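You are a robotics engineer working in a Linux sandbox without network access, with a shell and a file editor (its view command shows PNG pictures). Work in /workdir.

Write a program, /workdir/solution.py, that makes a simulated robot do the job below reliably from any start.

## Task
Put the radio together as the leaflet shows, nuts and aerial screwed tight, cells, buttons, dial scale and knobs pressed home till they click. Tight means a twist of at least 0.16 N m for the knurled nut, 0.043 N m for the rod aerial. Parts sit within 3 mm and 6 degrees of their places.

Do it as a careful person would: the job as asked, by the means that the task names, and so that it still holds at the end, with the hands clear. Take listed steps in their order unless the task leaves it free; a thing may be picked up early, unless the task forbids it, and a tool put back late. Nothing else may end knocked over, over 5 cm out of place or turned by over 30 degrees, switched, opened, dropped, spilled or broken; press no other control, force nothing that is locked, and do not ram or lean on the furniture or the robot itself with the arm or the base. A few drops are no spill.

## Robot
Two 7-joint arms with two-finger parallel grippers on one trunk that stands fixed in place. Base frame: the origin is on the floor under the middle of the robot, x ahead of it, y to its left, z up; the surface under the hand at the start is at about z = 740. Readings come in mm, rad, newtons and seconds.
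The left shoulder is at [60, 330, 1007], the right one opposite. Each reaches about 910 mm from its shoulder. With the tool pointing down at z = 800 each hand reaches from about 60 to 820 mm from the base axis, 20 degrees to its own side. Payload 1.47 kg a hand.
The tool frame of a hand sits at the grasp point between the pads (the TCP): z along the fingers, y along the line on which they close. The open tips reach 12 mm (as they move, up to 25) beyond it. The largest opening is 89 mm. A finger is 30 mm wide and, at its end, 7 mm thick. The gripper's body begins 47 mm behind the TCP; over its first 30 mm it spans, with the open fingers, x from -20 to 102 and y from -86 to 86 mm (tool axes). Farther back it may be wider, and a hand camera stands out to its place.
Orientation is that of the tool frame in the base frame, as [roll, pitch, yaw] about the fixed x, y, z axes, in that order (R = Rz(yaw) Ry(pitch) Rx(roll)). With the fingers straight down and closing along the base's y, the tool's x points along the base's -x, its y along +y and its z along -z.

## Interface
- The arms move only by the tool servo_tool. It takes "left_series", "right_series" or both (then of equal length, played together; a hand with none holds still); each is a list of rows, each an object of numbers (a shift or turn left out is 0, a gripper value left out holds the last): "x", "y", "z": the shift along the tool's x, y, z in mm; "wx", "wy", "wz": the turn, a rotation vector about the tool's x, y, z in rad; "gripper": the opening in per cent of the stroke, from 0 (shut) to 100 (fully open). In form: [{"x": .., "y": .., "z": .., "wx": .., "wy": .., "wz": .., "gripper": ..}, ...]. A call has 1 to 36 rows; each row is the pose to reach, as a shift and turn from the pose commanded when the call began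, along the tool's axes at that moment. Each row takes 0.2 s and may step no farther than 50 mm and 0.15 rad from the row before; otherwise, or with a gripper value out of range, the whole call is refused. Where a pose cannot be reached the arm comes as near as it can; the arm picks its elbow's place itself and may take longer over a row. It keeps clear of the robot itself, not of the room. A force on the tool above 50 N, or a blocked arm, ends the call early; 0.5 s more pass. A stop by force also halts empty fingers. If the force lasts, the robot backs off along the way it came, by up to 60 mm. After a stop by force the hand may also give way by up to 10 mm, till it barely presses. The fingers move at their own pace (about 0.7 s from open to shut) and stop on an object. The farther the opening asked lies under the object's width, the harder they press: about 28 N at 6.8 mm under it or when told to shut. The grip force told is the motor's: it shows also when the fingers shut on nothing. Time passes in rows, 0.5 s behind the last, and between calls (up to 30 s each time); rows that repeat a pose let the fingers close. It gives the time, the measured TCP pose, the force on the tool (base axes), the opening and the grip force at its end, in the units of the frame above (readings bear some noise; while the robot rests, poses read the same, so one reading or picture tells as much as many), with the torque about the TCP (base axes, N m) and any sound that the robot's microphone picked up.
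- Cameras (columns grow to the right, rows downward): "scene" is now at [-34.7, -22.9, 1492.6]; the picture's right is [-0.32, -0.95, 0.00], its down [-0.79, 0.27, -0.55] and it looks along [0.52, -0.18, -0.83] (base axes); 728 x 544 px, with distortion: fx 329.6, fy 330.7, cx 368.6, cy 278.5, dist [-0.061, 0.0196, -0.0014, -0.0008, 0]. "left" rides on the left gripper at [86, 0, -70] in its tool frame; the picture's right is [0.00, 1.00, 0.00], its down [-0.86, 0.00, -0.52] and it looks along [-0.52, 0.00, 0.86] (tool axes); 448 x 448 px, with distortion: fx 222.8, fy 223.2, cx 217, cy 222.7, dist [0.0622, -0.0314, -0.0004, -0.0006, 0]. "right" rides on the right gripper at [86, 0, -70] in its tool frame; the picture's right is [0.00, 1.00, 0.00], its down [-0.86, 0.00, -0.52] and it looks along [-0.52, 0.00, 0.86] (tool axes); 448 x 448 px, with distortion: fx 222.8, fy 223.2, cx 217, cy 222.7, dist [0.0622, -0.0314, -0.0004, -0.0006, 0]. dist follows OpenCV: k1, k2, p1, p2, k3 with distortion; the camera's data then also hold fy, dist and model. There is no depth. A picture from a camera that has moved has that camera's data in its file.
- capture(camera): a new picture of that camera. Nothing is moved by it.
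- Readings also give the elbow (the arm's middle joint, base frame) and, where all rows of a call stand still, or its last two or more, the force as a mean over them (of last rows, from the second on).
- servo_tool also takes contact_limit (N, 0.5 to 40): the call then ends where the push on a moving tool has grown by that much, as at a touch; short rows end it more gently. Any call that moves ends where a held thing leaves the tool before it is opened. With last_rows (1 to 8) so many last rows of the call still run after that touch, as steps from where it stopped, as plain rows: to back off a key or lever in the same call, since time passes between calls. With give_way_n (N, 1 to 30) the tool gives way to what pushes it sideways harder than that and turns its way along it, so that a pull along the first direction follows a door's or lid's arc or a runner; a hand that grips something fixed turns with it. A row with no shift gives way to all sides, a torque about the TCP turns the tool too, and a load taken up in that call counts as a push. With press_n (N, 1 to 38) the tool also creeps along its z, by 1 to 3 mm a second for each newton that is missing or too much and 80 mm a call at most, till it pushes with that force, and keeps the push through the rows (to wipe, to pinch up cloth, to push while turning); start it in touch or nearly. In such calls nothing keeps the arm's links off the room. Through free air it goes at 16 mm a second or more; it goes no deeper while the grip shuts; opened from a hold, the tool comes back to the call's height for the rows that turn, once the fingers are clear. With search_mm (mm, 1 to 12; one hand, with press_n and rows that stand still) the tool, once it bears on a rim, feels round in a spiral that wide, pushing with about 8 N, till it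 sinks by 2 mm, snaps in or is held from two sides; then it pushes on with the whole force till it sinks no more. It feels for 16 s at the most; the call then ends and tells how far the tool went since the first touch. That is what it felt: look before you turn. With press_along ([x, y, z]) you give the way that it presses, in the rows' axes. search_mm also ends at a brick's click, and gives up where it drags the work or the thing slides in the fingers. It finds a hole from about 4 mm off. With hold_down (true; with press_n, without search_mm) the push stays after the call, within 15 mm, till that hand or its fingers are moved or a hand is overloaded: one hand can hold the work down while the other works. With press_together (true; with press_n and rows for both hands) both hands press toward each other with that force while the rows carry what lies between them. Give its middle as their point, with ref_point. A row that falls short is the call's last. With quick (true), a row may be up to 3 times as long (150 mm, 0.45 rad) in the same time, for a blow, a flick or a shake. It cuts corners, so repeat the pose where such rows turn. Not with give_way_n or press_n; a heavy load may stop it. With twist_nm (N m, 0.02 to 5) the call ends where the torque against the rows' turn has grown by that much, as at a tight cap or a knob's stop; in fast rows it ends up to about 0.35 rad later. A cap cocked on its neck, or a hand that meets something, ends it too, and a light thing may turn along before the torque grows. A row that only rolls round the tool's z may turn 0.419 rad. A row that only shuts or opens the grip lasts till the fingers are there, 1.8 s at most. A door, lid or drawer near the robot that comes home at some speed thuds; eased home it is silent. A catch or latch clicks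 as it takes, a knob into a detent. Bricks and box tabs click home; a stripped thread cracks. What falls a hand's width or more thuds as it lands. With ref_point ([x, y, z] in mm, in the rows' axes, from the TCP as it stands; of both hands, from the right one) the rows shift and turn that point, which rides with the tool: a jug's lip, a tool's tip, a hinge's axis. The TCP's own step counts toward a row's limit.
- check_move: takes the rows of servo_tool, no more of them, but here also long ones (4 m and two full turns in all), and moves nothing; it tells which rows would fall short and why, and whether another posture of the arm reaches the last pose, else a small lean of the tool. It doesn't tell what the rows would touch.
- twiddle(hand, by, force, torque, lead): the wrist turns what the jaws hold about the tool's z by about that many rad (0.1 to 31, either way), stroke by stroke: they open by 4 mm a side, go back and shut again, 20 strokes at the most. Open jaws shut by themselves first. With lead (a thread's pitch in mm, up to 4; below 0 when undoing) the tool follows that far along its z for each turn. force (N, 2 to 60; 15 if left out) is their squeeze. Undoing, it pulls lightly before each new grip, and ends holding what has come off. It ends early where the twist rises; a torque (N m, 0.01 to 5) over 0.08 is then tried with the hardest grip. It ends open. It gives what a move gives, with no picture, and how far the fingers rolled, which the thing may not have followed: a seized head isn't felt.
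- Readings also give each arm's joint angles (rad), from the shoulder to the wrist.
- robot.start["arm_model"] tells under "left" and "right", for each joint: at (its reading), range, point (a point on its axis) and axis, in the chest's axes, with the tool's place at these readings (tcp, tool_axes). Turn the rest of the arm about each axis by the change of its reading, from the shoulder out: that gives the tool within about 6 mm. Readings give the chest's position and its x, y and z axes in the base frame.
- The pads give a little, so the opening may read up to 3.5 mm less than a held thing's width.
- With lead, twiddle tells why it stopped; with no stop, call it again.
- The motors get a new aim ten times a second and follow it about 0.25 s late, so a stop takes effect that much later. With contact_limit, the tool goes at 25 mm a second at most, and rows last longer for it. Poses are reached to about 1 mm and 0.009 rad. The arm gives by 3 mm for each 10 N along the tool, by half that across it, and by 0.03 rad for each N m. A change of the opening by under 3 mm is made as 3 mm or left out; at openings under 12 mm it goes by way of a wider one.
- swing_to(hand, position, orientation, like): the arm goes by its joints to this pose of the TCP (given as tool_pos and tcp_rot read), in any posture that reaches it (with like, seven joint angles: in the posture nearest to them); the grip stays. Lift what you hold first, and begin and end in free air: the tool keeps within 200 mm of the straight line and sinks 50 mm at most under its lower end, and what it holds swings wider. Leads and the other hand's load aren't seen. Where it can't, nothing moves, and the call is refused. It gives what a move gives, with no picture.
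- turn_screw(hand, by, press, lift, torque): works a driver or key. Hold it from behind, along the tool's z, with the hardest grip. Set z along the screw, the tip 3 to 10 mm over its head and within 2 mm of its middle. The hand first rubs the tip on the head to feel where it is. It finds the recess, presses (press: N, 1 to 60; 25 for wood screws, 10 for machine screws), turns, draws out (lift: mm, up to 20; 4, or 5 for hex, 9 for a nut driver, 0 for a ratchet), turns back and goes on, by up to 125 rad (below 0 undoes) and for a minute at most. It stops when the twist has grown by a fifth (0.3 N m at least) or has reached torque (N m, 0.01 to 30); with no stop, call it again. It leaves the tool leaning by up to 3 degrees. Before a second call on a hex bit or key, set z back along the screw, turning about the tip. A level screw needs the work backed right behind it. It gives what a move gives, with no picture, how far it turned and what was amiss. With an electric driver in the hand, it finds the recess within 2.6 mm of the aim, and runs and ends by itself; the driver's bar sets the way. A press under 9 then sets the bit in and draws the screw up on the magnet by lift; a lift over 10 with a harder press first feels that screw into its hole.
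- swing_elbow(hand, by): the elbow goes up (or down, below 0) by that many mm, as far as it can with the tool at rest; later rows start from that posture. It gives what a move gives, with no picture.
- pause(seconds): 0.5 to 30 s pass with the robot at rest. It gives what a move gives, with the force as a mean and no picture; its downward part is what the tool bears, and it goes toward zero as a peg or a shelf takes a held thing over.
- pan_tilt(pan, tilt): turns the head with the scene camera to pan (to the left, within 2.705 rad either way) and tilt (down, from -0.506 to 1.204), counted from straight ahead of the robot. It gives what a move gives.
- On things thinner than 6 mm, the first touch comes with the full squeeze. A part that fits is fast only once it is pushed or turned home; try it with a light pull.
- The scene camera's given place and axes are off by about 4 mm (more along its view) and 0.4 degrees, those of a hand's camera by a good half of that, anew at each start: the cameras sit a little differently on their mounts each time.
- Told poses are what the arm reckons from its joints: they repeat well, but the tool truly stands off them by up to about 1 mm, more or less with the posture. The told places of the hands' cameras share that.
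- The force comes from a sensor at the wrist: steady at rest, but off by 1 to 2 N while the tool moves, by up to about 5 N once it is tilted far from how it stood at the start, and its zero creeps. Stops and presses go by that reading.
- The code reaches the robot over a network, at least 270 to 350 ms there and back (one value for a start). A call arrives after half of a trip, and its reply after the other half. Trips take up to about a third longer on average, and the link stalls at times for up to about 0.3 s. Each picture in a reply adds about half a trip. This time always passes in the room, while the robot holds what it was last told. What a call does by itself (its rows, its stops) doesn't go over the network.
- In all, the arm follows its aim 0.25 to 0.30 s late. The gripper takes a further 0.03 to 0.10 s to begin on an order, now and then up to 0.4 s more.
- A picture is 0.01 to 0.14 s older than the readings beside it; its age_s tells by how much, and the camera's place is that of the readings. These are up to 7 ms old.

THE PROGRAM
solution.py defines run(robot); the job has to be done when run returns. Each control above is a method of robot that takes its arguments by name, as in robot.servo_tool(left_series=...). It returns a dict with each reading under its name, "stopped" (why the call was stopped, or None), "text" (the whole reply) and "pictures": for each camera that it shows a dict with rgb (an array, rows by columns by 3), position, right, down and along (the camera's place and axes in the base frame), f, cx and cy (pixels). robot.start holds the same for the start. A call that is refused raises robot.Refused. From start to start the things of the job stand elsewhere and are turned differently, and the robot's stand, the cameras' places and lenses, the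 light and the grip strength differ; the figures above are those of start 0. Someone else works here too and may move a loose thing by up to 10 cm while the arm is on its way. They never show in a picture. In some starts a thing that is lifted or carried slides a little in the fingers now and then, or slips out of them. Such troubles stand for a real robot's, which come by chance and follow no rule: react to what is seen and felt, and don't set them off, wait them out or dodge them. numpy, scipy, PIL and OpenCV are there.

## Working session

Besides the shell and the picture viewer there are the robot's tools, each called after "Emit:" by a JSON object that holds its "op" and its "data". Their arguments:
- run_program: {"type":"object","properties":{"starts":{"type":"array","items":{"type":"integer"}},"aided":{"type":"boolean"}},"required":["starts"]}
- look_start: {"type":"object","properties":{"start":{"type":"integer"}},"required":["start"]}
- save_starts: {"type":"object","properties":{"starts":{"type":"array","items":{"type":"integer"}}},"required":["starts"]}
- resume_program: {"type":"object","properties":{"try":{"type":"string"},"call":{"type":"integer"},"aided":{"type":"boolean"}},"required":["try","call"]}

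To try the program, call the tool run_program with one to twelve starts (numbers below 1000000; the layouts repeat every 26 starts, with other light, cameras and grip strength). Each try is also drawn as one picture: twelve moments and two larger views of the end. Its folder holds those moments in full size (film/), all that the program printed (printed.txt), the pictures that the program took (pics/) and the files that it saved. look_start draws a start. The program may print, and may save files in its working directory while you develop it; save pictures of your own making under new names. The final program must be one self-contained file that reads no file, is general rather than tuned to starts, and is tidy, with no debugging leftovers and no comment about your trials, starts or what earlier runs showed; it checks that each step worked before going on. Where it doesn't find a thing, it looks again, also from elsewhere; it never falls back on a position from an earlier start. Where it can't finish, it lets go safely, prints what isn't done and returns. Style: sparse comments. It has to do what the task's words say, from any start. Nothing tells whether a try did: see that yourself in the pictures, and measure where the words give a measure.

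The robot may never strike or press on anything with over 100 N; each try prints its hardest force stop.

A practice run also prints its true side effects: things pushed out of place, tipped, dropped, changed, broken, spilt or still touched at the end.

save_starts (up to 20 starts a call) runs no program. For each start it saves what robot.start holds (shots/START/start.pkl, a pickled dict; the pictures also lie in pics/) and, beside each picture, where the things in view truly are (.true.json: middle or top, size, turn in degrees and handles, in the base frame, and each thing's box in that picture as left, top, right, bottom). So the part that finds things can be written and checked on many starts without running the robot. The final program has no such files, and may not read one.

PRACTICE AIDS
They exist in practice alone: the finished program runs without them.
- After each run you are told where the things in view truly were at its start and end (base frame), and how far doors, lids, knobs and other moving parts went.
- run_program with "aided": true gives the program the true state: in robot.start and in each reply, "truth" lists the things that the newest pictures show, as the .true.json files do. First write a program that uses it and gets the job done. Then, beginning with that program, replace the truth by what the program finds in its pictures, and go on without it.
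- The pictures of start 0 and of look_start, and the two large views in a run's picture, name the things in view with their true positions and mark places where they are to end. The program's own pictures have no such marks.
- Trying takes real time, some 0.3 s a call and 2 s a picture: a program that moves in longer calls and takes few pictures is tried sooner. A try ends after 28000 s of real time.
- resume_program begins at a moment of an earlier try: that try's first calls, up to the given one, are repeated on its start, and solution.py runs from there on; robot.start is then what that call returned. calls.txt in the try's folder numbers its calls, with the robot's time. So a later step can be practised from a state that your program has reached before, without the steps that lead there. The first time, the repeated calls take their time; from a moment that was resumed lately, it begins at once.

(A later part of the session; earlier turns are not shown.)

```bash
cd /workdir && cat src/15_colour.py | cut -c1-220; cat src/20_shape.py src/30_parts.py
```

```text
# Colours relative to the table top, as logarithms: brightness, red and blue over green; then their spreads
# in brightness, saturation and hue.
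COLOURS = {
    'table': (-0.08, 0, 0, 0.27, 0.035, 0.025), 'wood': (-0.08, 0.3, -0.16, 0.22, 0.05, 0.035), 'paper': (0, 0.13, 0.09, 0.45, 0.07, 0.07),
    'grey': (-0.38, 0.1, 0.15, 0.35, 0.03, 0.03), 'dark': (-1.05, 0.11, 0.13, 0.33, 0.05, 0.06), 'steel': (-0.15, 0.11, 0.11, 0.45, 0.04, 0.05),
    'light': (-0.08, 0.1, 0.15, 0.36, 0.03, 0.03), 'iron': (-0.65, 0.09, 0.11, 0.4, 0.05, 0.08), 'red': (-0.47, 1.02, 0.04, 0.3, 0.26, 0.08),
    'yellow': (-0.1, 0.26, -0.81, 0.4, 0.25, 0.05), 'blue': (-0.43, -0.24, 0.6, 0.28, 0.2, 0.06), 'navy': (-0.76, -0.16, 0.67, 0.28, 0.17, 0.08),
    'brass': (-0.45, 0.29, -0.65, 0.38, 0.14, 0.055), 'copper': (-0.6, 0.64, -0.49, 0.36, 0.2, 0.06), 'cream': (0.22, 0.15, 0.02, 0.2, 0.025, 0.025),
    'ivory': (0.2, 0.16, -0.15, 0.3, 0.06, 0.04), 'maroon': (-1.05, 0.72, -0.02, 0.38, 0.19, 0.07), 'olive': (-0.35, 0.1, -0.05, 0.3, 0.05, 0.04),
    'brown': (-0.47, 0.42, -0.07, 0.2, 0.08, 0.045), 'amber': (-0.65, 0.47, -0.4, 0.33, 0.18, 0.08), 'green': (-0.95, -0.2, -0.3, 0.35, 0.16, 0.18),
    'chrome': (-0.2, 0.15, 0, 0.45, 0.13, 0.07), 'label': (-0.2, 0.26, -0.75, 0.45, 0.25, 0.05)}
NEUTRAL = np.array([0.1, 0.14])
MATERIALS = [*COLOURS, 'plain', 'rough']
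# Its label is all that tells the transformer from the chassis and from shadows.
WEIGHTS = np.float32([5 if material == 'label' else 1 for material in MATERIALS])


# ---------------------------------------------------------------- shapes

def box(x0, x1, y0, y1, z0, z1):
    return np.array(list(itertools.product((x0, x1), (y0, y1), (z0, z1))), float)


def slab(x, y, z0, z1, at=(0, 0)):
    return box(at[0] - x / 2, at[0] + x / 2, at[1] - y / 2, at[1] + y / 2, z0, z1)


def lathe(*profile, at=(0, 0), sides=32):
    """A convex body of revolution about z from (radius, height) pairs."""
    a = (np.arange(sides) + 0.5) * 2 * np.pi / sides
    return np.concatenate([np.c_[at[0] + r * np.cos(a), at[1] + r * np.sin(a), np.full(sides, z)] for r, z in profile])


def disc(r, z0, z1, at=(0, 0), sides=32):
    return lathe((r, z0), (r, z1), at=at, sides=sides)


def outline(x, y, r, steps=6):
    corners = ((1, 1), (-1, 1), (-1, -1), (1, -1))
    return np.array([(sx * (x / 2 - r) + r * np.cos(a), sy * (y / 2 - r) + r * np.sin(a))
                     for k, (sx, sy) in enumerate(corners) for a in (k + np.arange(steps + 1) / steps) * np.pi / 2])


def extrude(points, z0, z1):
    return np.concatenate([np.c_[points, np.full(len(points), z)] for z in (z0, z1)])


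class Shape:
    """A union of convex solids, each given as (corner points, material), with samples of its edges and faces."""

    def __init__(self, solids, spacing=2.0):
        self.solids = solids
        self.corners = np.concatenate([points for points, _ in solids])
        planes, edges, faces, first = [], [], [], 0
        for points, material in solids:
            hull = ConvexHull(points)
            equations = hull.equations
            planes.append(equations[np.unique(equations.round(4) + 0.0, axis=0, return_index=True)[1]])
            colour = MATERIALS.index(material)
            for i, triangle in enumerate(hull.simplices):
                faces.append((*(triangle + first), *equations[i, :3], colour))
                for k, j in enumerate(hull.neighbors[i]):
                    if j > i and material != 'rough' and equations[i, :3] @ equations[j, :3] < 0.9999:
                        edges.append((*(np.delete(triangle, k) + first), *equations[i, :3], *equations[j, :3], colour))
            first += len(points)
        self.planes = np.concatenate(planes)
        self.starts = np.cumsum([0] + [len(p) for p in planes[:-1]])
        self._sample_edges(np.reshape(edges, (-1, 9)), spacing)
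        self._sample_faces(np.array(faces), spacing)
        self.low, self.high = self.corners.min(0), self.corners.max(0)
        self.middle = (self.low + self.high) / 2
        self.radius = np.linalg.norm(self.corners - self.middle, axis=1).max()

    def _sample_edges(self, edges, spacing):
        ends = edges[:, :2].astype(int)
        length = np.linalg.norm(np.subtract(*self.corners[ends.T]), axis=1)
        count = np.where(length < 0.35, 0, np.maximum(np.round(length / spacing), 1)).astype(int)
        edge = np.repeat(np.arange(len(edges)), count)
        share = (np.arange(len(edge)) - np.repeat(np.cumsum(count) - count, count) + 0.5) / count[edge]
        a, b = self.corners[ends[edge].T]
        at, n1, n2 = a + (b - a) * share[:, None], edges[edge, 2:5], edges[edge, 5:8]
        crease = (n1 * n2).sum(1) < 0.85
        out = unit(n1 + n2)
        beside = [self.distance(at + 0.12 * unit(n - m * (n * m).sum(1)[:, None]) - 0.03 * m) < 0 for n, m in ((n1, n2), (n2, n1))]
        free = self.distance(at + 0.2 * out) > 0
        keep = (self.distance(at) > -0.02) & ~(crease & free & (beside[0] | beside[1]))
        keep &= free | (self.distance(at + 0.2 * unit(n1 - n2)) > 0.02) | (self.distance(at + 0.2 * unit(n2 - n1)) > 0.02)
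        self.edge, self.along, self.n1, self.n2 = at[keep], unit(b - a)[keep], n1[keep], n2[keep]
        self.crease, self.edge_length = crease[keep], (length / np.maximum(count, 1))[edge][keep]

    def _sample_faces(self, faces, spacing):
        a, b, c = self.corners[faces[:, :3].astype(int).T]
        area = np.cumsum(np.linalg.norm(np.cross(b - a, c - a), axis=1) / 2)
        n = int(area[-1] / spacing ** 2) + 1
        k = np.arange(n) + 0.5
        face = np.searchsorted(area, k / n * area[-1])
        u, v = (k * 0.7548777 % 1)[:, None], (k * 0.5698403 % 1)[:, None]
        u, v = np.where(u + v > 1, 1 - u, u), np.where(u + v > 1, 1 - v, v)
        at, normal = a[face] + u * (b - a)[face] + v * (c - a)[face], faces[face, 3:6]
        keep = np.flatnonzero(self.distance(at + 0.03 * normal) > 0)
        keep = keep[np.argsort(keep * 0.618034 % 1)]
        self.face, self.normal, self.material = at[keep], normal[keep], faces[face[keep], 6].astype(int)
        self.area = area[-1] * len(keep) / n

    def distance(self, points):
        """A lower bound of each point's distance from the shape; below zero inside it."""
        heights = np.asarray(points, np.float32) @ self.planes[:, :3].T.astype(np.float32) + self.planes[:, 3].astype(np.float32)
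        return np.maximum.reduceat(heights, self.starts, axis=1).min(1)

    def hides(self, points, eye):
        """Which points are hidden from the eye by this shape."""
        normals, offsets = self.planes[:, :3].T.astype(np.float32), self.planes[:, 3].astype(np.float32) + 0.12
        here = points.astype(np.float32) @ normals + offsets
        slope = eye.astype(np.float32) @ normals + offsets - here
        t = -here / np.where(np.abs(slope) < 1e-6, 1e-6, slope)
        enter = np.maximum.reduceat(np.where(slope <= -1e-6, t, 0), self.starts, axis=1)
        leave = np.minimum.reduceat(np.where(slope > -1e-6, t, 1), self.starts, axis=1)
        return (np.maximum(enter, 0) < np.minimum(leave, 1)).any(1)

    def edges_seen(self, eye):
        to_eye = unit(eye - self.edge)
        f1, f2 = (to_eye * self.n1).sum(1), (to_eye * self.n2).sum(1)
        seen = np.flatnonzero((f1 * f2 < 0) | self.crease & (np.maximum(f1, f2) > 0))
        return seen[~self.hides(self.edge[seen], eye)]


# ---------------------------------------------------------------- the kit
# A part's frame has x along its length, y toward the radio's back and z up as it rests on the table.

TABLE, TABLE_SIZE = 740.0, np.array([804, 1296])
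SIDES = (-1, 1)
CELL_XS, STUD_XS, STEM_XS = (-53, 0, 53), (-75, 75), (-54, -28, -2)
DIAL_REST = slab(44, 14, 8, 16, (14, -36))


def moved(T, solids):
    return [(apply(T, points), material) for points, material in solids]


def frame(x, y, wall, z0, z1, at):
    return [slab(wall, y, z0, z1, (at[0] + s * (x - wall) / 2, at[1])) for s in SIDES] + \
           [slab(x - 2 * wall, wall, z0, z1, (at[0], at[1] + s * (y - wall) / 2)) for s in SIDES]


def chassis_solids():
    grey = [np.r_[extrude(outline(169, 83, 6), 6, 9.5), extrude(outline(166, 80, 4.5), 9.5, 11)], *frame(28, 17, 1.6, 11, 15, (-42, 1))]
    marks = []
    for s in SIDES:
        grey += [slab(2.3, 16, 11, 36.5, (s * 79.5, 25)), slab(2.2, 16, 11, 51.6, (s * 26.5, 25))]
        grey += [slab(2.2, 2.6, 51.6, 63.5, (s * 26.5, 25 + t * 6.7)) for t in SIDES]
        for x, y, reach, depth, slot, top in ((-38, -34, 32, 9.7, 3.3, 42), (40, -28, 31, 8.3, 2.1, 37.5), (38, -3, 25, 8.3, 2.1, 37.5)):
            grey += [slab(6, (depth - slot) / 2, 11, top, (x + s * (reach - 3), y + t * (depth + slot) / 4)) for t in SIDES]
            grey.append(slab(2.5, slot, 11, top, (x + s * (reach - 1.25), y)))
    for x in CELL_XS:
        grey += [slab(6.7, 1.8, 11, 23.5, (x + s * 17.5, 25 + t * 14.2)) for s in SIDES for t in SIDES]
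        marks += frame(34.4, 13.8, 1.9, 11, 11.15, (x - 0.8, 24.9))
    return [(extrude(outline(178, 92, 10), 0, 6), 'grey'), *((solid, 'grey') for solid in grey), *((mark, 'plain') for mark in marks),
            *((lathe((2.9, 11), (2.9, 111.5), (1.9, 113), at=(x, 0), sides=16), 'steel') for x in STUD_XS)]


def cabinet_solids():
    outer, inner = outline(178, 92, 10), outline(170.6, 84.6, 6.3)
    return [*((extrude(np.array([outer[k - 1], outer[k], inner[k], inner[k - 1]]), 0, 88), 'maroon') for k in range(len(outer))),
            (box(-76, 76, -46.3, -46, 7.5, 80.5), 'olive')]


def panel_solids():
    solids = [(extrude(outline(178, 92, 10), 5.2, 9.2), 'cream'), (slab(160, 74, 0, 5.2), 'rough'), (slab(73.3, 23.3, 9.2, 20, (0, -28)), 'dark'),
              (disc(6.6, 9.2, 10, (44, 29)), 'steel'), (lathe((2, 9.2), (2, 17.5), (1, 19), at=(44, 29), sides=16), 'steel')]
    for x, colour in zip(STEM_XS, ('red', 'yellow', 'blue')):
        solids += [(slab(20, 16, 9.2, 9.35, (x, 29)), colour), (lathe((2.2, 9.2), (2.2, 15), (1.2, 16.5), at=(x, 29), sides=16), 'dark')]
    for s in SIDES:
        solids += [(disc(3.2, 9.2, 9.35, (s * 75, 0), 16), 'plain'), (disc(5.6, 9.2, 9.8, (s * 60, -28)), 'steel'),
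                   (lathe((3, 9.2), (3, 18.5), (2, 20), at=(s * 60, -28), sides=16), 'steel')]
    return solids


def handle_solids():
    solids = [(slab(73.3, 15.8, 31.7, 36.7), 'brown')]
    for s in SIDES:
        solids += [(slab(38, 16.2, 0, 4, (s * 67, 0)), 'steel'), (disc(3.25, 4, 4.15, (s * 75, 0), 16), 'plain'),
                   (np.array([(s * x, y, z) for x, z in ((48, 0), (50, 4), (35.2, 32), (32.7, 32)) for y in (-8.1, 8.1)]), 'steel')]
    return solids


def board_solids(width, height, colour):
    return [(slab(width, 1.6, 0, height), colour), (box(7 - width / 2, width / 2 - 7, -9.5, -0.8, 20, height - 20), 'rough')]


def tray_solids():
    rough = [slab(18, 4, 8, 13, (x, y)) for x in (-102, -19, 64) for y in (8, 35.5)] + [slab(22, 3, 8, 11, (-93, y)) for y in (-27, -47)]
    rough += [slab(8, 11, 8, 40, (x, 85)) for x in (-130, -72)] + [slab(48, 10, 8, 22, (-14, 87)), slab(60, 10, 8, 22, (62, 87))]
    return [(slab(289, 235, 0.5, 8), 'wood'), *((solid, 'rough') for solid in (DIAL_REST, disc(2.5, 8, 16, (122, 88), 8), *rough))]


def button_solids(colour):
    return [(lathe((7.85, 0), (7.85, 12), (7.3, 12.6)), colour)]


LYING = turn(Y, 90)
SOLIDS = {
    'chassis': chassis_solids(), 'cabinet': cabinet_solids(), 'panel': panel_solids(), 'handle': handle_solids(), 'tray': tray_solids(),
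    'leaflet': [*moved(turn(X, -29), [(box(-210, 210, 0, 1.5, 1, 300), 'paper')]),
                (np.array([(s * 207, y, z) for s in SIDES for y, z in ((4, 0), (194, 0), (147, 258))]), 'rough')],
    'transformer': [(slab(23.8, 12.6, 0, 21.8), 'iron'), (slab(12.4, 13.1, 5.4, 16.4), 'label')],
    'speaker': [(disc(12.95, 12.6, 20.35), 'dark'), (slab(57.8, 57.8, 0, 2.65), 'steel'), (lathe((21.9, 2.65), (12.8, 12.6)), 'steel'), (disc(26.7, -0.15, 0), 'dark')],
    'amplifier': board_solids(44, 70, 'amber'), 'tuner': board_solids(56, 60, 'green'),
    'cell': moved(LYING, [(disc(12.35, -24.7, 9.7), 'navy'), (disc(12.5, 9.7, 22.7), 'red'), (disc(3.6, 22.7, 24.7, sides=16), 'steel')]),
    'rod': moved(LYING, [(disc(6.15, -23.35, 23.35, sides=24), 'copper'), (disc(5, -50, 50, sides=24), 'dark')]),
    'nut': [(disc(6.55, 0, 4.1, sides=24), 'brass'), (disc(10.85, 4.1, 12.9), 'brass'), *((disc(3, z, z + 0.1, sides=16), 'plain') for z in (-0.1, 12.9))],
    'red button': button_solids('red'), 'yellow button': button_solids('yellow'), 'blue button': button_solids('blue'),
    'dial scale': [(slab(68, 18.1, 0, 3.5), 'ivory'), (slab(68, 1.7, 3.5, 3.65), 'plain'), (box(6.5, 8, -8.9, 8.9, 3.5, 3.8), 'red')],
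    'volume knob': [(lathe((10.72, 0), (10.72, 14), (9.35, 15.9)), 'dark')],
    'tuning knob': [(lathe((13.72, 0), (13.72, 14.1), (12.2, 16)), 'light')],
    'aerial': [(lathe((4.2, 101.4), (4.2, 106.6), (3.2, 108.6), sides=16), 'dark'),
               *((disc(r, z0, z1, sides=16), 'chrome') for r, z0, z1 in ((6.7, 0, 10.2), (4.5, 10.2, 95.3), (3.1, 95.3, 101.4)))]}
SOLIDS['radio'] = [(slab(178, 92, 0, 112), 'rough'), (slab(156, 16, 112, 135), 'rough')]
SOLIDS['case'] = [*moved(pose(6 * Z), SOLIDS['cabinet']), SOLIDS['chassis'][0], *SOLIDS['chassis'][-2:]]

# What is left out of searches, and what is taken for background, where that is not simply the thing's shape.
COVERS = {'tray': SOLIDS['tray'][-4:],
          'leaflet': [(apply(turn(X, lean), box(x, x + 43, 0, 1, z, z + 39)), 'paper')
                      for lean, length in ((-29, 300), (-89, 200)) for x in range(-215, 215, 43) for z in range(-2, length, 39)]}
GROUNDS = {'tray': [SOLIDS['tray'][0], (DIAL_REST, 'dark')]}
HOMES = {'amplifier': pose((-14, 87, 8)), 'tuner': pose((62, 87, 8)), 'aerial': pose((122, 88, 8)), 'dial scale': pose((14, -36, 16))}
BOARDS = ('amplifier', 'tuner')
FLAT = ('chassis', 'tray', 'leaflet')
CAPS = ('red button', 'yellow button', 'blue button', 'volume knob', 'tuning knob')
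ROUND, ROLLERS, TWO_WAY = (*CAPS, 'nut', 'aerial'), ('cell', 'rod'), ('chassis', 'cabinet', 'dial scale')
HEADINGS = dict.fromkeys(('tray', 'leaflet', *BOARDS), (-135, -45))
DECKS = {'tray': 8, 'chassis': 11, 'panel': 9.2}
ALOFT = TABLE + 10  # ground above this is the radio
# A patch that is red, unlike its twin half a turn away: its points, the way it faces and the redness that parts the two.
TELLS = {'cabinet': (np.array([(x, 46, z) for x in range(-63, 64, 14) for z in range(20, 71, 10)]), Y, 0.26),
         'dial scale': (np.array([(7.25, y, 3.8) for y in np.linspace(-7, 7, 60)]), Z, 0.38)}
# The colours of the components on a board's front, by the heights of their rows.
COMPONENTS = {'amplifier': {46: ('navy', 'navy', 'copper'), 35: ('grey', 'navy', 'copper'), 24: ('copper', 'navy', 'copper')},
              'tuner': {35.5: ('dark', 'copper', 'navy', 'dark'), 24.5: ('copper', 'navy', 'copper', 'dark')}}
# The ways in which a part can lie on the table, each as its direction that then points up.
UPS = {'transformer': (Z, X, -X, Y, -Y), 'speaker': (Z, -Z, np.array([0, 0.74, -0.67])), 'amplifier': (Y, -Y), 'tuner': (Y, -Y),
       'cell': (Z, X), 'rod': (Z,), 'cabinet': (Z, Y, -Y), 'panel': (Z,), 'handle': (Z, Y, -Y, -Z), 'dial scale': (Z, -Z), 'aerial': (X, -X),
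       **dict.fromkeys((*CAPS, 'nut'), (Z, X, -X, -Z))}


@functools.lru_cache(None)
def shape_of(kind):
    size = np.ptp(np.concatenate([points for points, _ in SOLIDS[kind]]), axis=0).max()
    return Shape(SOLIDS[kind], max(1.2, size / 60))


def fingertip(opening):
    """How far the fingers reach beyond the tool's point."""
    return np.sqrt(55 ** 2 - (opening / 2 - 9) ** 2) - 30.04


@functools.lru_cache(None)
def fingers(opening):
    pad, tip, knuckle = opening / 2, fingertip(opening), 58 + 0.32 * opening
    profiles = ((15.2, ((pad, tip), (pad + 7, tip), (pad + 7, tip - 12), (pad, tip - 12))),
                (15.6, ((pad, tip - 11), (pad + 12, tip - 11), (pad + 14, tip - 44), (pad, tip - 44))),
                (12, ((pad, tip - 42), (pad + 14, tip - 42), (pad + 28, tip - 48), (knuckle, tip - 59), (knuckle, -77), (20, -77), (min(pad, 20), -47))))
    return Shape([(np.array([(x, s * y, z) for y, z in profile for x in (-half, half)]), 'rough') for s in SIDES for half, profile in profiles], 3.0)


WRIST = Shape([(solid, 'rough') for solid in (
    np.r_[box(-20, 29, -52, 52, -47, -77), box(-21, 38, -53, 53, -77, -100)], slab(76, 106, -145, -90), disc(45, -260, -145, sides=16), box(-58, -33, -18, 18, -120, -80),
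    np.array([(x, y, z) for x, z in ((102, -77), (84, -62), (72, -72), (38, -115), (38, -128), (92, -90)) for y in (-20, 20)]))], 7.0)
```

```bash
cd /workdir && cat src/50_vision.py
```

```text
# ---------------------------------------------------------------- seeing

RANDOM = np.random.default_rng(0)
OPPONENTS = np.float32([[0.4, 1, 0], [0.45, -1, -1], [0.15, 0, 1]])


class Thing:
    def __init__(self, kind, T=None, shape=None):
        self.kind, self.shape, self.pose = kind, shape or shape_of(kind), T
        self.mounted, self.quality, self.seat = False, 0.0, None

    @property
    def middle(self):
        return apply(self.pose, self.shape.middle)

    def contains(self, point):
        return self.shape.distance(apply(inv(self.pose), [point]))[0] < 2


def lowest(thing):
    return apply(thing.pose, thing.shape.corners)[:, 2].min()


def racked(thing):
    return thing.kind in BOARDS and thing.pose[2, 2] > 0.95


def upside_down(thing):
    return thing.pose @ pose(2 * thing.shape.middle[2] * Z) @ turn(X, 180)


def end_for_end(board):
    return pose(Z * board.shape.high[2]) @ turn(Y, 180)


def likelihood(colours, material):
    """Density of log colours under a material, which shade darkens and highlights wash out."""
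    mean, spread = np.array(COLOURS[material][:3], np.float32), np.array(COLOURS[material][3:], np.float32)
    hue = mean[1:] - NEUTRAL
    along = unit(hue) if np.linalg.norm(hue) > 0.1 else np.array([1, 0])
    axes = np.array([[1, 0, 0], [0, *along], [0, -along[1], along[0]]]).T / spread
    distance = np.square((colours - mean) @ axes.astype(np.float32)) @ np.ones(3, np.float32)
    return (1 + distance / 8) ** -5.5 / (15 * spread.prod())


class View:
    """A hand camera's picture, with its edges, its colours and the pixels that are spoken for."""

    def __init__(self, arm, picture):
        self.arm, self.rgb, self.opening = arm, picture['rgb'], round(max(arm.width, 0))
        self.told = pose(picture['position'], rot(rotvec(np.transpose([picture[k] for k in ('right', 'down', 'along')]))))
        arm.eyes.append(apply(inv(arm.tool), picture['position']))
        self.tool = self.told @ inv(pose(np.mean(arm.eyes, 0), MOUNT[:3, :3]))
        self.focal, self.centre = np.float32([picture['f'], picture['fy']]), np.float32([picture['cx'], picture['cy']])
        self.lens = [float(k) for k in picture['dist'][:4]]
        smooth = cv2.GaussianBlur(self.rgb.astype(np.float32), (0, 0), 0.6)
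        root = np.sqrt(smooth / 255 + 0.02)
        self.gx, self.gy = cv2.Scharr(root, -1, 1, 0) / 32, cv2.Scharr(root, -1, 0, 1) / 32
        self.fingers = self.silhouette(fingers(self.opening).solids, self.tool, 7)
        self.fingers[381:] = 1
        self.colours = np.log((smooth / self.table_colour(smooth) + 0.06) / 1.06) @ OPPONENTS
        self.blank = (smooth.max(2) > 240) | (np.abs(self.colours - (-1.1, 0, 0)) < (0.35, 0.06, 0.06)).all(2)  # glare or deep shade
        self.on_table = 0.3 * likelihood(self.colours, 'table') + 0.12
        self.decks, self.behind, self.maps = [], self.on_table, {}
        self.cover([])

    @property
    def pose(self):
        return self.told @ self.arm.mount

    def table_colour(self, image):
        """The table's colour here: the cast is the camera's own, the exposure changes from picture to picture."""
        colours = np.log(image[:256:4, ::4].reshape(-1, 3) + 1) @ OPPONENTS
        if self.arm.cast is None:
            purple = colours[:, 1] + 0.5 * colours[:, 2]
            self.arm.cast = np.median(colours[purple < np.percentile(purple, 20) + 0.1], axis=0)
        green = colours[(np.abs(colours - self.arm.cast) < (0.6, 0.05, 0.05)).all(1)]
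        brightness = np.percentile(green[:, 0], 60) if len(green) > 200 else self.arm.cast[0]
        return np.exp(np.float32([brightness, *self.arm.cast[1:]]) @ np.linalg.inv(OPPONENTS))

    def pixels(self, local):
        x, y = (local[..., k] / np.maximum(local[..., 2], 5) for k in (0, 1))
        k1, k2, p1, p2 = self.lens
        r2 = np.minimum(x * x + y * y, 2.2)
        scale = 1 + r2 * (k1 + k2 * r2) + 2 * (p1 * y + p2 * x)
        return np.stack([x * scale + p2 * r2, y * scale + p1 * r2], -1) * self.focal + self.centre

    def project(self, points):
        return self.pixels(apply(inv(self.pose), points))

    def rays(self, pixels):
        flat = (pixels - self.centre) / self.focal
        for _ in range(3):
            flat = flat + (pixels - self.pixels(np.c_[flat, np.ones(len(flat))] * 100)) / self.focal
        return np.c_[flat, np.ones(len(flat))] @ self.pose[:3, :3].T

    def table_points(self, pixels):
        rays, eye = self.rays(pixels), self.pose[:3, 3]
        return eye + rays * (TABLE - eye[2]) / np.minimum(rays[:, 2:], -0.01)

    def draw(self, image, solids, T):
        to_camera = inv(self.pose) @ T
        for points, _ in solids:
            local = apply(to_camera, points)
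            if local[:, 2].max() > 20:
                cv2.fillConvexPoly(image, cv2.convexHull(np.round(self.pixels(local)).astype(np.int32)), 1)

    def silhouette(self, solids, T, blur):
        mask = np.zeros(self.rgb.shape[:2], np.uint8)
        self.draw(mask, solids, T)
        return cv2.dilate(mask, np.ones((blur, blur)))

    def cover(self, things, bare=()):
        """Leaves the fingers, the room and known things out of searches; the tray and bare decks count as background."""
        height, width = self.fingers.shape
        room = self.arm.world.from_edge(self.table_points(np.mgrid[2:height:4, 2:width:4].reshape(2, -1).T[:, ::-1])) < 16
        mask = np.zeros_like(self.fingers)
        for thing in things:
            if thing not in bare and self.shows(thing.middle, thing.shape.radius):
                self.draw(mask, COVERS.get(thing.kind, thing.shape.solids), thing.pose)
        self.taken = self.fingers | cv2.resize(room.reshape(height // 4, -1).astype(np.uint8), (width, height)) | cv2.dilate(mask, np.ones((5, 5)))
        decks = [thing for thing in things if thing.kind == 'tray' or thing in bare]
        if decks != self.decks:
            self.decks, self.behind, self.maps = decks, self.on_table + self.on_decks(decks), {}

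    def on_decks(self, decks):
        """For each pixel, the density of its colour if it shows the topmost deck there."""
        density = 0
        for deck in sorted(decks, key=lowest):
            solids = GROUNDS.get(deck.kind, deck.shape.solids)
            density = density * cv2.dilate(1 - self.silhouette(solids, deck.pose, 1), np.ones((7, 7)))
            for material in COLOURS.keys() & {material for _, material in solids}:
                mask = self.silhouette([solid for solid in solids if solid[1] == material], deck.pose, 11)
                density = density + mask * likelihood(self.colours, material) * (0.33 if material == 'wood' else 0.7)
        return density

    def shows(self, point, radius=0):
        x, y, z = apply(inv(self.pose), point)
        return max(abs(x), abs(y)) < z + 1.4 * radius

    def evidence(self, material):
        """For each pixel, how much more it looks like the material than like what things lie on."""
        if material not in self.maps:
            ratio = np.log((likelihood(self.colours, material) + 0.03) / self.behind)
            self.maps = dict([*self.maps.items()][-7:] + [(material, np.clip(ratio, 2 * self.blank - 2, 2).astype(np.float32))])
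        return self.maps[material]

    def blobs(self, material, radius):
        """The free pixels of a material, without areas of it that are far too large for a part of that radius."""
        mask = (self.evidence(material) > 0.7) & (self.taken == 0)
        size = int(4.5 * radius * self.focal[0] / (self.pose[2, 3] - TABLE))
        return np.argwhere(mask & (cv2.blur(mask.astype(np.float32), (size, size)) < 0.3 + radius / 200))[:, ::-1]

    def lookup(self, image, pixels):
        """Values at pixels, and which of those are free; 0 elsewhere."""
        size = np.array(self.taken.shape[::-1])
        index = np.clip(pixels + 0.5, 0, size - 1).astype(np.int32)
        column, row = index[..., 0], index[..., 1]
        free = (column > 0) & (row > 0) & (column < size[0] - 1) & (self.taken[row, column] == 0)
        return image[row, column] * free, free

    def hue(self, points):
        """The middling red and blue at those of the points that are free."""
        (red, free), (blue, _) = (self.lookup(self.colours[..., k], self.project(points)) for k in (1, 2))
        return np.median([red[free], blue[free]], axis=1) if free.any() else np.full(2, np.nan)

    def score(self, shape, poses, samples):
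        """For each pose of a shape: the colour evidence summed over it, its free pixels and all its pixels."""
        to_camera = (inv(self.pose) @ poses).astype(np.float32)
        R, p = to_camera[:, :3, :3].transpose(0, 2, 1), to_camera[:, None, :3, 3]
        local, normal = shape.face[:samples].astype(np.float32) @ R + p, shape.normal[:samples].astype(np.float32) @ R
        area = np.maximum(-np.einsum('ijk,ijk->ij', local, normal), 0) / np.maximum(local[..., 2], 20) ** 3
        area *= self.focal.prod() * shape.area / area.shape[1] * WEIGHTS[shape.material[:samples]]
        pixels, total, seen = self.pixels(local), 0, 0
        for k in np.unique(shape.material[:samples]):
            if MATERIALS[k] in COLOURS:
                chosen = shape.material[:samples] == k
                values, free = self.lookup(self.evidence(MATERIALS[k]), pixels[:, chosen])
                total, seen = total + (values * area[:, chosen]).sum(1), seen + (free * area[:, chosen]).sum(1)
        return np.array([total, seen, area.sum(1)])

    def visible_edges(self, shape, T, others):
        """Indices of the edge samples that nothing hides."""
        eye = self.pose[:3, 3]
        index = shape.edges_seen(apply(inv(T), eye))
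        pixels = self.project(apply(T, shape.edge[index]))
        index = index[(pixels > 3).all(1) & (pixels < (self.rgb.shape[1] - 4, 384)).all(1)]
        sight = apply(T, shape.middle) - eye
        for other, U in [(fingers(self.opening), self.tool)] + [(thing.shape, thing.pose) for thing in others]:
            offset = apply(U, other.middle) - eye
            aside = offset - sight * np.clip(offset @ sight / (sight @ sight), 0, 1)
            if len(index) and np.linalg.norm(aside) < other.radius + shape.radius:
                index = index[~other.hides(apply(inv(U) @ T, shape.edge[index]), apply(inv(U), eye))]
        return index

    def match(self, camera, points, along, window):
        """Normals of projected edge samples, how far along them the picture's edges lie, their strength and length."""
        local = apply(inv(camera), points)
        at = self.pixels(local)
        tangent = (self.pixels(local + 0.01 * along @ camera[:3, :3]) - at) * 100
        normal, steps = unit(tangent)[:, ::-1] * (1, -1), np.arange(-window - 0.5, window + 0.6, 0.5)
        line = (at[:, None] + steps[:, None] * normal[:, None]).astype(np.float32)
        gx, gy = (cv2.remap(g, line, None, cv2.INTER_CUBIC) for g in (self.gx, self.gy))
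        nx, ny = normal.T[:, :, None, None].astype(np.float32)
        across, lengthwise = np.linalg.norm(gx * nx + gy * ny, axis=2), np.linalg.norm(gx * ny - gy * nx, axis=2)
        inner = across[:, 1:-1]
        peaks = (inner >= across[:, :-2]) & (inner > across[:, 2:]) & (inner > 1.5 * lengthwise[:, 1:-1])
        merit = peaks * np.sqrt(inner) * np.exp(-1.1 * (steps[1:-1] / window) ** 2)
        best = merit.argmax(1) + 1
        a, b, c = (across[np.arange(len(best)), best + k] for k in (-1, 0, 1))
        offset = steps[best] + 0.25 * (a - c) / np.minimum(a - 2 * b + c, -1e-9)
        pull = np.c_[normal * self.focal, -(normal * (at - self.centre)).sum(1)] / local[:, 2:] @ camera[:3, :3].T
        return pull, offset, (merit.max(1) > 0) * b * b / (b * b + 0.018 ** 2), np.minimum(np.linalg.norm(tangent, axis=1), 4)


def fit(things, views, others=(), windows=(3, 2, 1.5, 1.2), freedom=(5, 5, 5, 0.3, 0.3, 0.3), calibrate=False, sway=0.3, axes=np.eye(3)):
    """Moves the things so that their edges lie on the pictures' edges, and returns the share of each one's that does.

    The cameras may sway a little from their told places; with calibrate, their common mount is corrected too."""
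    arm, first = views[0].arm, 6 * len(things) + 6
    spread = np.r_[np.tile(freedom, len(things)), np.repeat((4, 0.006) if calibrate else (1e-4, 1e-7), 3),
                   np.tile(np.repeat((sway, sway / 300), 3), len(views))]
    total, edges = np.zeros(len(spread)), {}
    for count, window in enumerate(windows):
        H, g, rows = np.diag(spread ** -2.0), -total / spread ** 2, []
        for (t, thing), (v, view) in itertools.product(enumerate(things), enumerate(views)):
            shape, T = thing.shape, thing.pose
            if count % 2 == 0:
                hiding = [other for other in (*things, *others) if other is not thing]
                edges[t, v] = view.visible_edges(shape, T, hiding) if view.shows(thing.middle, shape.radius) else []
            index = edges[t, v]
            if len(index):
                camera, points = nudged(view.pose, total[first + 6 * v:][:6]), apply(T, shape.edge[index])
                pull, offset, strength, length = view.match(camera, points, shape.along[index] @ T[:3, :3].T * shape.edge_length[index, None], window)
                swing, R = np.cross(points - camera[:3, 3], pull), camera[:3, :3]
                J = np.c_[pull @ axes, np.cross(points - thing.middle, pull) @ axes, -pull @ R, -swing @ R, -pull, -swing]
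                rows.append((t, np.r_[6 * t:6 * t + 6, first - 6:first, first + 6 * v:first + 6 * v + 6], J, offset, strength * length, length))
        step = np.zeros(len(spread))
        for _ in range(4):
            A, b = H.copy(), g.copy()
            for _, columns, J, offset, weight, _ in rows:
                weighted = J.T * (weight / (1 + ((offset - J @ step[columns]) / (0.3 * window)) ** 2))
                A[np.ix_(columns, columns)] += weighted @ J
                b[columns] += weighted @ offset
            step = np.linalg.solve(A, b)
        total += step
        for t, thing in enumerate(things):
            thing.pose = nudged(thing.pose @ pose(thing.shape.middle), (step[6 * t:6 * t + 6].reshape(2, 3) @ axes.T).ravel()) @ pose(-thing.shape.middle)
        arm.mount = arm.mount @ nudged(np.eye(4), step[first - 6:first])
    found, whole = np.zeros(len(things)), np.full(len(things), 10.0)
    for t, columns, J, offset, weight, length in rows:
        found[t] += weight @ np.exp(-0.5 * ((offset - J @ step[columns]) / 0.6) ** 2)
        whole[t] += length.sum()
    return found / whole


def scatter(poses, shape, spread):
    """Random variations of poses, turned about the shape's middle."""
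    steps = RANDOM.normal(size=(len(poses), 6)) * spread
    varied = poses.copy()
    varied[:, :3, :3] = rot(steps[:, 3:]) @ poses[:, :3, :3]
    varied[:, :3, 3] += steps[:, :3] + (poses[:, :3, :3] - varied[:, :3, :3]) @ shape.middle
    return varied


def climb(shape, poses, views, spread, rounds=7, crowd=40, samples=200):
    """Moves each pose to where the pictures' colours suit the shape best."""
    for k in range(rounds):
        tried = scatter(np.repeat(poses, crowd, 0), shape, np.asarray(spread) * 0.72 ** k)
        tried[::crowd] = poses
        merit = sum(view.score(shape, tried, samples)[0] for view in views).reshape(-1, crowd)
        best = tried.reshape(-1, crowd, 4, 4)[np.arange(len(poses))[:, None], np.argsort(-merit, axis=1)[:, :4]]
        poses = best.mean(1)
        poses[:, :3, :3] = rot(rotvec(poses[:, :3, :3]))
        poses[:, :3, 3] += (best[..., :3, :3].mean(1) - poses[:, :3, :3]) @ shape.middle
    return poses


def colour_fit(thing, views):
    """Mean colour evidence over a thing, and from 0 to 1 whether enough of it shows."""
    total, seen, whole = np.hstack([view.score(thing.shape, thing.pose[None], 600) for view in views])
    return total.sum() / (seen.sum() + 15), seen.sum() / (seen.sum() + 40) * min(0.55 + (seen / (whole + 1)).max(), 1)


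def spill(thing, views):
    """The share of a thing's surroundings that has its main colours too, as it would have inside something larger."""
    alike, whole = 0, 10
    materials = [MATERIALS[k] for k in np.flatnonzero(np.bincount(thing.shape.material) > 0.2 * len(thing.shape.material))]
    for view in views:
        if view.shows(thing.middle, thing.shape.radius):
            mask = view.silhouette(thing.shape.solids, thing.pose, 5)
            ring = (cv2.dilate(mask, np.ones((7, 7))) > mask) & (view.taken == 0)
            alike += np.any([view.evidence(m)[ring] > 1 for m in materials if m in COLOURS], axis=0).sum()
            whole += ring.sum()
    return alike / whole


def judge(thing, views, edges):
    """How well the pictures bear out a thing's pose, from 0 to about 0.8."""
    colour, shown = colour_fit(thing, views)
    return edges * np.clip(colour + 1, 0, 2.2) / 2.2 * shown * np.clip(1.1 - 1.5 * spill(thing, views), 0, 1)


def redness(kind, T, views):
    """Above 0 where the pictures show a part's red patch where this pose has it, below 0 where they show that it isn't there."""
    points, normal, limit = TELLS[kind]
    points, votes = apply(T, points), 0
    for view in views:
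        squareness = unit(view.pose[:3, 3] - points.mean(0)) @ T[:3, :3] @ normal
        if squareness > 0.18 and view.shows(points.mean(0), 50):
            red, free = view.lookup(view.colours[..., 1], view.project(points))
            votes += min(2 * squareness, 1) * np.mean(free * np.clip(red - limit, -0.3, 0.3))
    return votes


def facing(thing, views):
    """Above 0 where the pictures show a two-way part the right way round, below 0 where they show it reversed."""
    return redness(thing.kind, thing.pose, views) - redness(thing.kind, thing.pose @ turn(Z, 180), views)


def blank_side(T, views):
    """Whether the pictures are sharp enough for the line along the dial scale's face, and do not show it."""
    points, contrasts = apply(T, [[(x, y, 3.5) for y in np.arange(-3.5, 3.6, 0.5)] for x in range(-24, 25, 3)]), []
    for view in views:
        sight = view.pose[:3, 3] - T[:3, 3]
        brightness, free = view.lookup(view.colours[..., 0], view.project(points))
        if sight @ T[:3, 2] / (sight @ sight) > 1 / 330 and free.all(1).sum() > 4:
            profile = brightness[free.all(1)].mean(0)
            contrasts.append((np.minimum(profile[:-8], profile[8:]) - profile[4:-4]).max())
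    return max(contrasts, default=1) < 0.05


def components(kind, T, views):
    """How much more the places of a board's components in this pose have their hues than that of the bare board."""
    shape, votes = shape_of(kind), 0
    middle, margins = apply(T, shape.middle), [(x, 0, z) for x in range(-15, 16, 5) for z in (9, shape.high[2] - 9)]
    for view in views:
        squareness = unit(middle - view.pose[:3, 3]) @ T[:3, 1]
        if squareness > 0.3 and view.shows(middle):
            bare = view.hue(apply(T, margins))
            for z, row in COMPONENTS[kind].items():
                for x, colour in zip(11 * np.arange(len(row)) - 5.5 * (len(row) - 1), row):
                    seen = view.hue(apply(T, box(x - 1.2, x + 1.2, -8, -6, z - 1.2, z + 1.2))) - bare
                    meant = 0.8 * np.subtract(COLOURS[colour][1:3], COLOURS[SOLIDS[kind][0][1]][1:3])
                    votes += squareness * np.nan_to_num(np.linalg.norm(seen) - np.linalg.norm(seen - meant))
    return votes


def board_way(thing, views, before):
    """The one of a bare board's four look-alike poses that has the components where they are seen, or else the one it had."""
    ways = [thing.pose @ end @ S for end in (np.eye(4), end_for_end(thing)) for S in spins(Z, 2)]
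    return max(ways, key=lambda T: components(thing.kind, T, views) - (0 if before is None else gap(T, before)[1] / 400))


def bore_down(thing, views):
    """Above 0 where the pictures show a bore in a cap's foot or none in its top, below 0 where it is the other way round."""
    votes = 0
    for view, (sign, z) in itertools.product(views, ((1, 0), (-1, thing.shape.high[2]))):
        squareness = -sign * unit(view.pose[:3, 3] - apply(thing.pose, Z * z)) @ thing.pose[:3, 2]
        if squareness > 0.35 and view.shows(thing.middle):
            core, rim = (view.lookup(view.colours[..., 0], view.project(apply(thing.pose, lathe((r, z)))))[0] for r in (1, 5.5))
            votes += sign * squareness * np.clip(np.percentile(rim, 30) - core.mean() - 0.15, -0.15, 0.15)
    return votes


def settle(thing, views, others, tilt=0.0):
    """Fits and judges a thing that may lean by about so much, or lies flat on the ground."""
    freedom = (5, 5, 4, tilt, tilt, 0.2) if tilt else (5, 5, 0.1 if thing.shape.radius > 80 else 1, 1e-3, 1e-3, 0.2)
    if racked(thing):
        freedom = (5, 5, 0.1, 0.03, 1e-3, 0.2)
    windows = (10, 8, 6, 5, 4, 3, 2, 1.2) if thing.shape.radius > 150 else (6, 5, 4, 3, 2, 1.2) if thing.shape.radius > 35 else (4, 3, 2, 1.2)
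    thing.quality = judge(thing, views, fit([thing], views, others, windows, freedom, axes=levelled(thing.pose)[:3, :3])[0])
    return thing


def resting_poses(kind, material, views, world, inside, count, lean):
    """Random poses that put the part on the ground under pixels of a material: upright, or with a lean lying any way."""
    shape = shape_of(kind)
    faces = shape.face[shape.material == MATERIALS.index(material)]
    pixels = [view.blobs(material, shape.radius) for view in views]
    pixels = [p[RANDOM.integers(len(p), size=min(10 * len(p), 9000))] if len(p) else p for p in pixels]
    rays = np.concatenate([view.rays(p) for view, p in zip(views, pixels)])
    eyes = np.concatenate([np.tile(view.pose[:3, 3], (len(p), 1)) for view, p in zip(views, pixels)])
    n = len(rays)
    if not n:
        return np.zeros((0, 4, 4))
    rests = np.array([align(up, Z) for up in (UPS[kind][0], *UPS[kind])] if lean else [np.eye(3)])
    leaning = RANDOM.normal(size=(n, 3)) * (lean, lean, 0) * (RANDOM.random((n, 1)) < 0.5)
    headings = RANDOM.uniform(*(HEADINGS.get(kind, (-180, 180)) if not lean else (-180, 180)), (n, 1))
    R = rot(leaning) @ rot(headings * DEG * Z) @ rests[RANDOM.integers(len(rests), size=n)]
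    spot = np.einsum('nij,nj->ni', R, faces[RANDOM.integers(len(faces), size=n)])
    height = spot[:, 2] - (R[:, 2] @ shape.corners[::len(shape.corners) // 150 + 1].T).min(1)
    level = RANDOM.choice(world.levels(kind), n)
    at = eyes + rays * ((height + level - eyes[:, 2]) / np.minimum(rays[:, 2], -0.05))[:, None]
    agreed = sum(view.lookup(view.evidence(material), view.project(at))[0] for view in views)
    poses = np.tile(np.eye(4), (n, 1, 1))
    poses[:, :3, :3], poses[:, :3, 3] = R, at - spot
    ground = world.ground(at - spot + R @ shape.middle, kind)
    borne = (level > ground - 4) & ((level < ground + 4) | (ground > ALOFT))
    return RANDOM.permutation(poses[inside(at - spot) & (agreed > 0.7) & borne])[:count]


def search(kind, views, world, inside, others, hints=(), count=1500, keep=6, lean=0.0):
    """Candidates for a part with their qualities, best first."""
    shape = shape_of(kind)
    materials = [material for k, (_, material) in enumerate(SOLIDS[kind]) if k == 0 or material == 'label']
    poses = np.concatenate([resting_poses(kind, material, views, world, inside, count, lean) for material in materials])
    size, upright = shape.radius, not lean and (shape.radius > 95 or kind in BOARDS)
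    chosen = list(hints)
    if len(poses):
        merit = sum(view.score(shape, poses, 60)[0] for view in views)
        middles = poses[:, :3, :3] @ shape.middle + poses[:, :3, 3]
        while len(chosen) < keep + len(hints) and merit.max() > 0:
            best = merit.argmax()
            chosen.append(poses[best])
            near = np.linalg.norm(middles - middles[best], axis=1) < size
            merit[near] *= 0.6
            merit[near & (np.einsum('nij,ij->n', poses[:, :3, :3], poses[best, :3, :3]) > 2.7)] = 0
    showing = [view for view in views if any(view.shows(T[:3, 3], size) for T in chosen)]
    if not showing:
        return []
    tilt = 0 if upright else lean / 2
    poses = climb(shape, np.array(chosen), showing, (size / 6, size / 6, 8 * tilt, tilt, tilt, 0.25), *((11, 30, 500) if upright else (7, 40, 200)))
    found = []

    def weigh(T, tilt):
        thing = Thing(kind, T)
        if colour_fit(thing, views)[0] > -0.5 and not any(np.abs(apply(T, shape.corners) - apply(U.pose, shape.corners)).max() < 1.5 for U in found):
            settle(thing, views, others, tilt)
            sunk = world.ground(apply(thing.pose, shape.corners), kind, thing.middle[2]) - apply(thing.pose, shape.corners)[:, 2]
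            top = world.ground(thing.middle, kind)
            thing.quality *= np.clip(1.1 - sunk.max() / 20, 0, 1) * (thing.middle[2] > top - 5 if top > ALOFT else sunk.max() > -22)
            found.append(thing)
            found.sort(key=lambda find: -find.quality)

    for T in [*hints, *poses]:
        weigh(T, 0 if upright else tilt + 0.05)
    for _ in range(6 if lean and found else 0):
        weigh(scatter(found[0].pose[None], shape, np.repeat((1 + size / 50, 0.07), 3))[0], 0.3)
    return found
```

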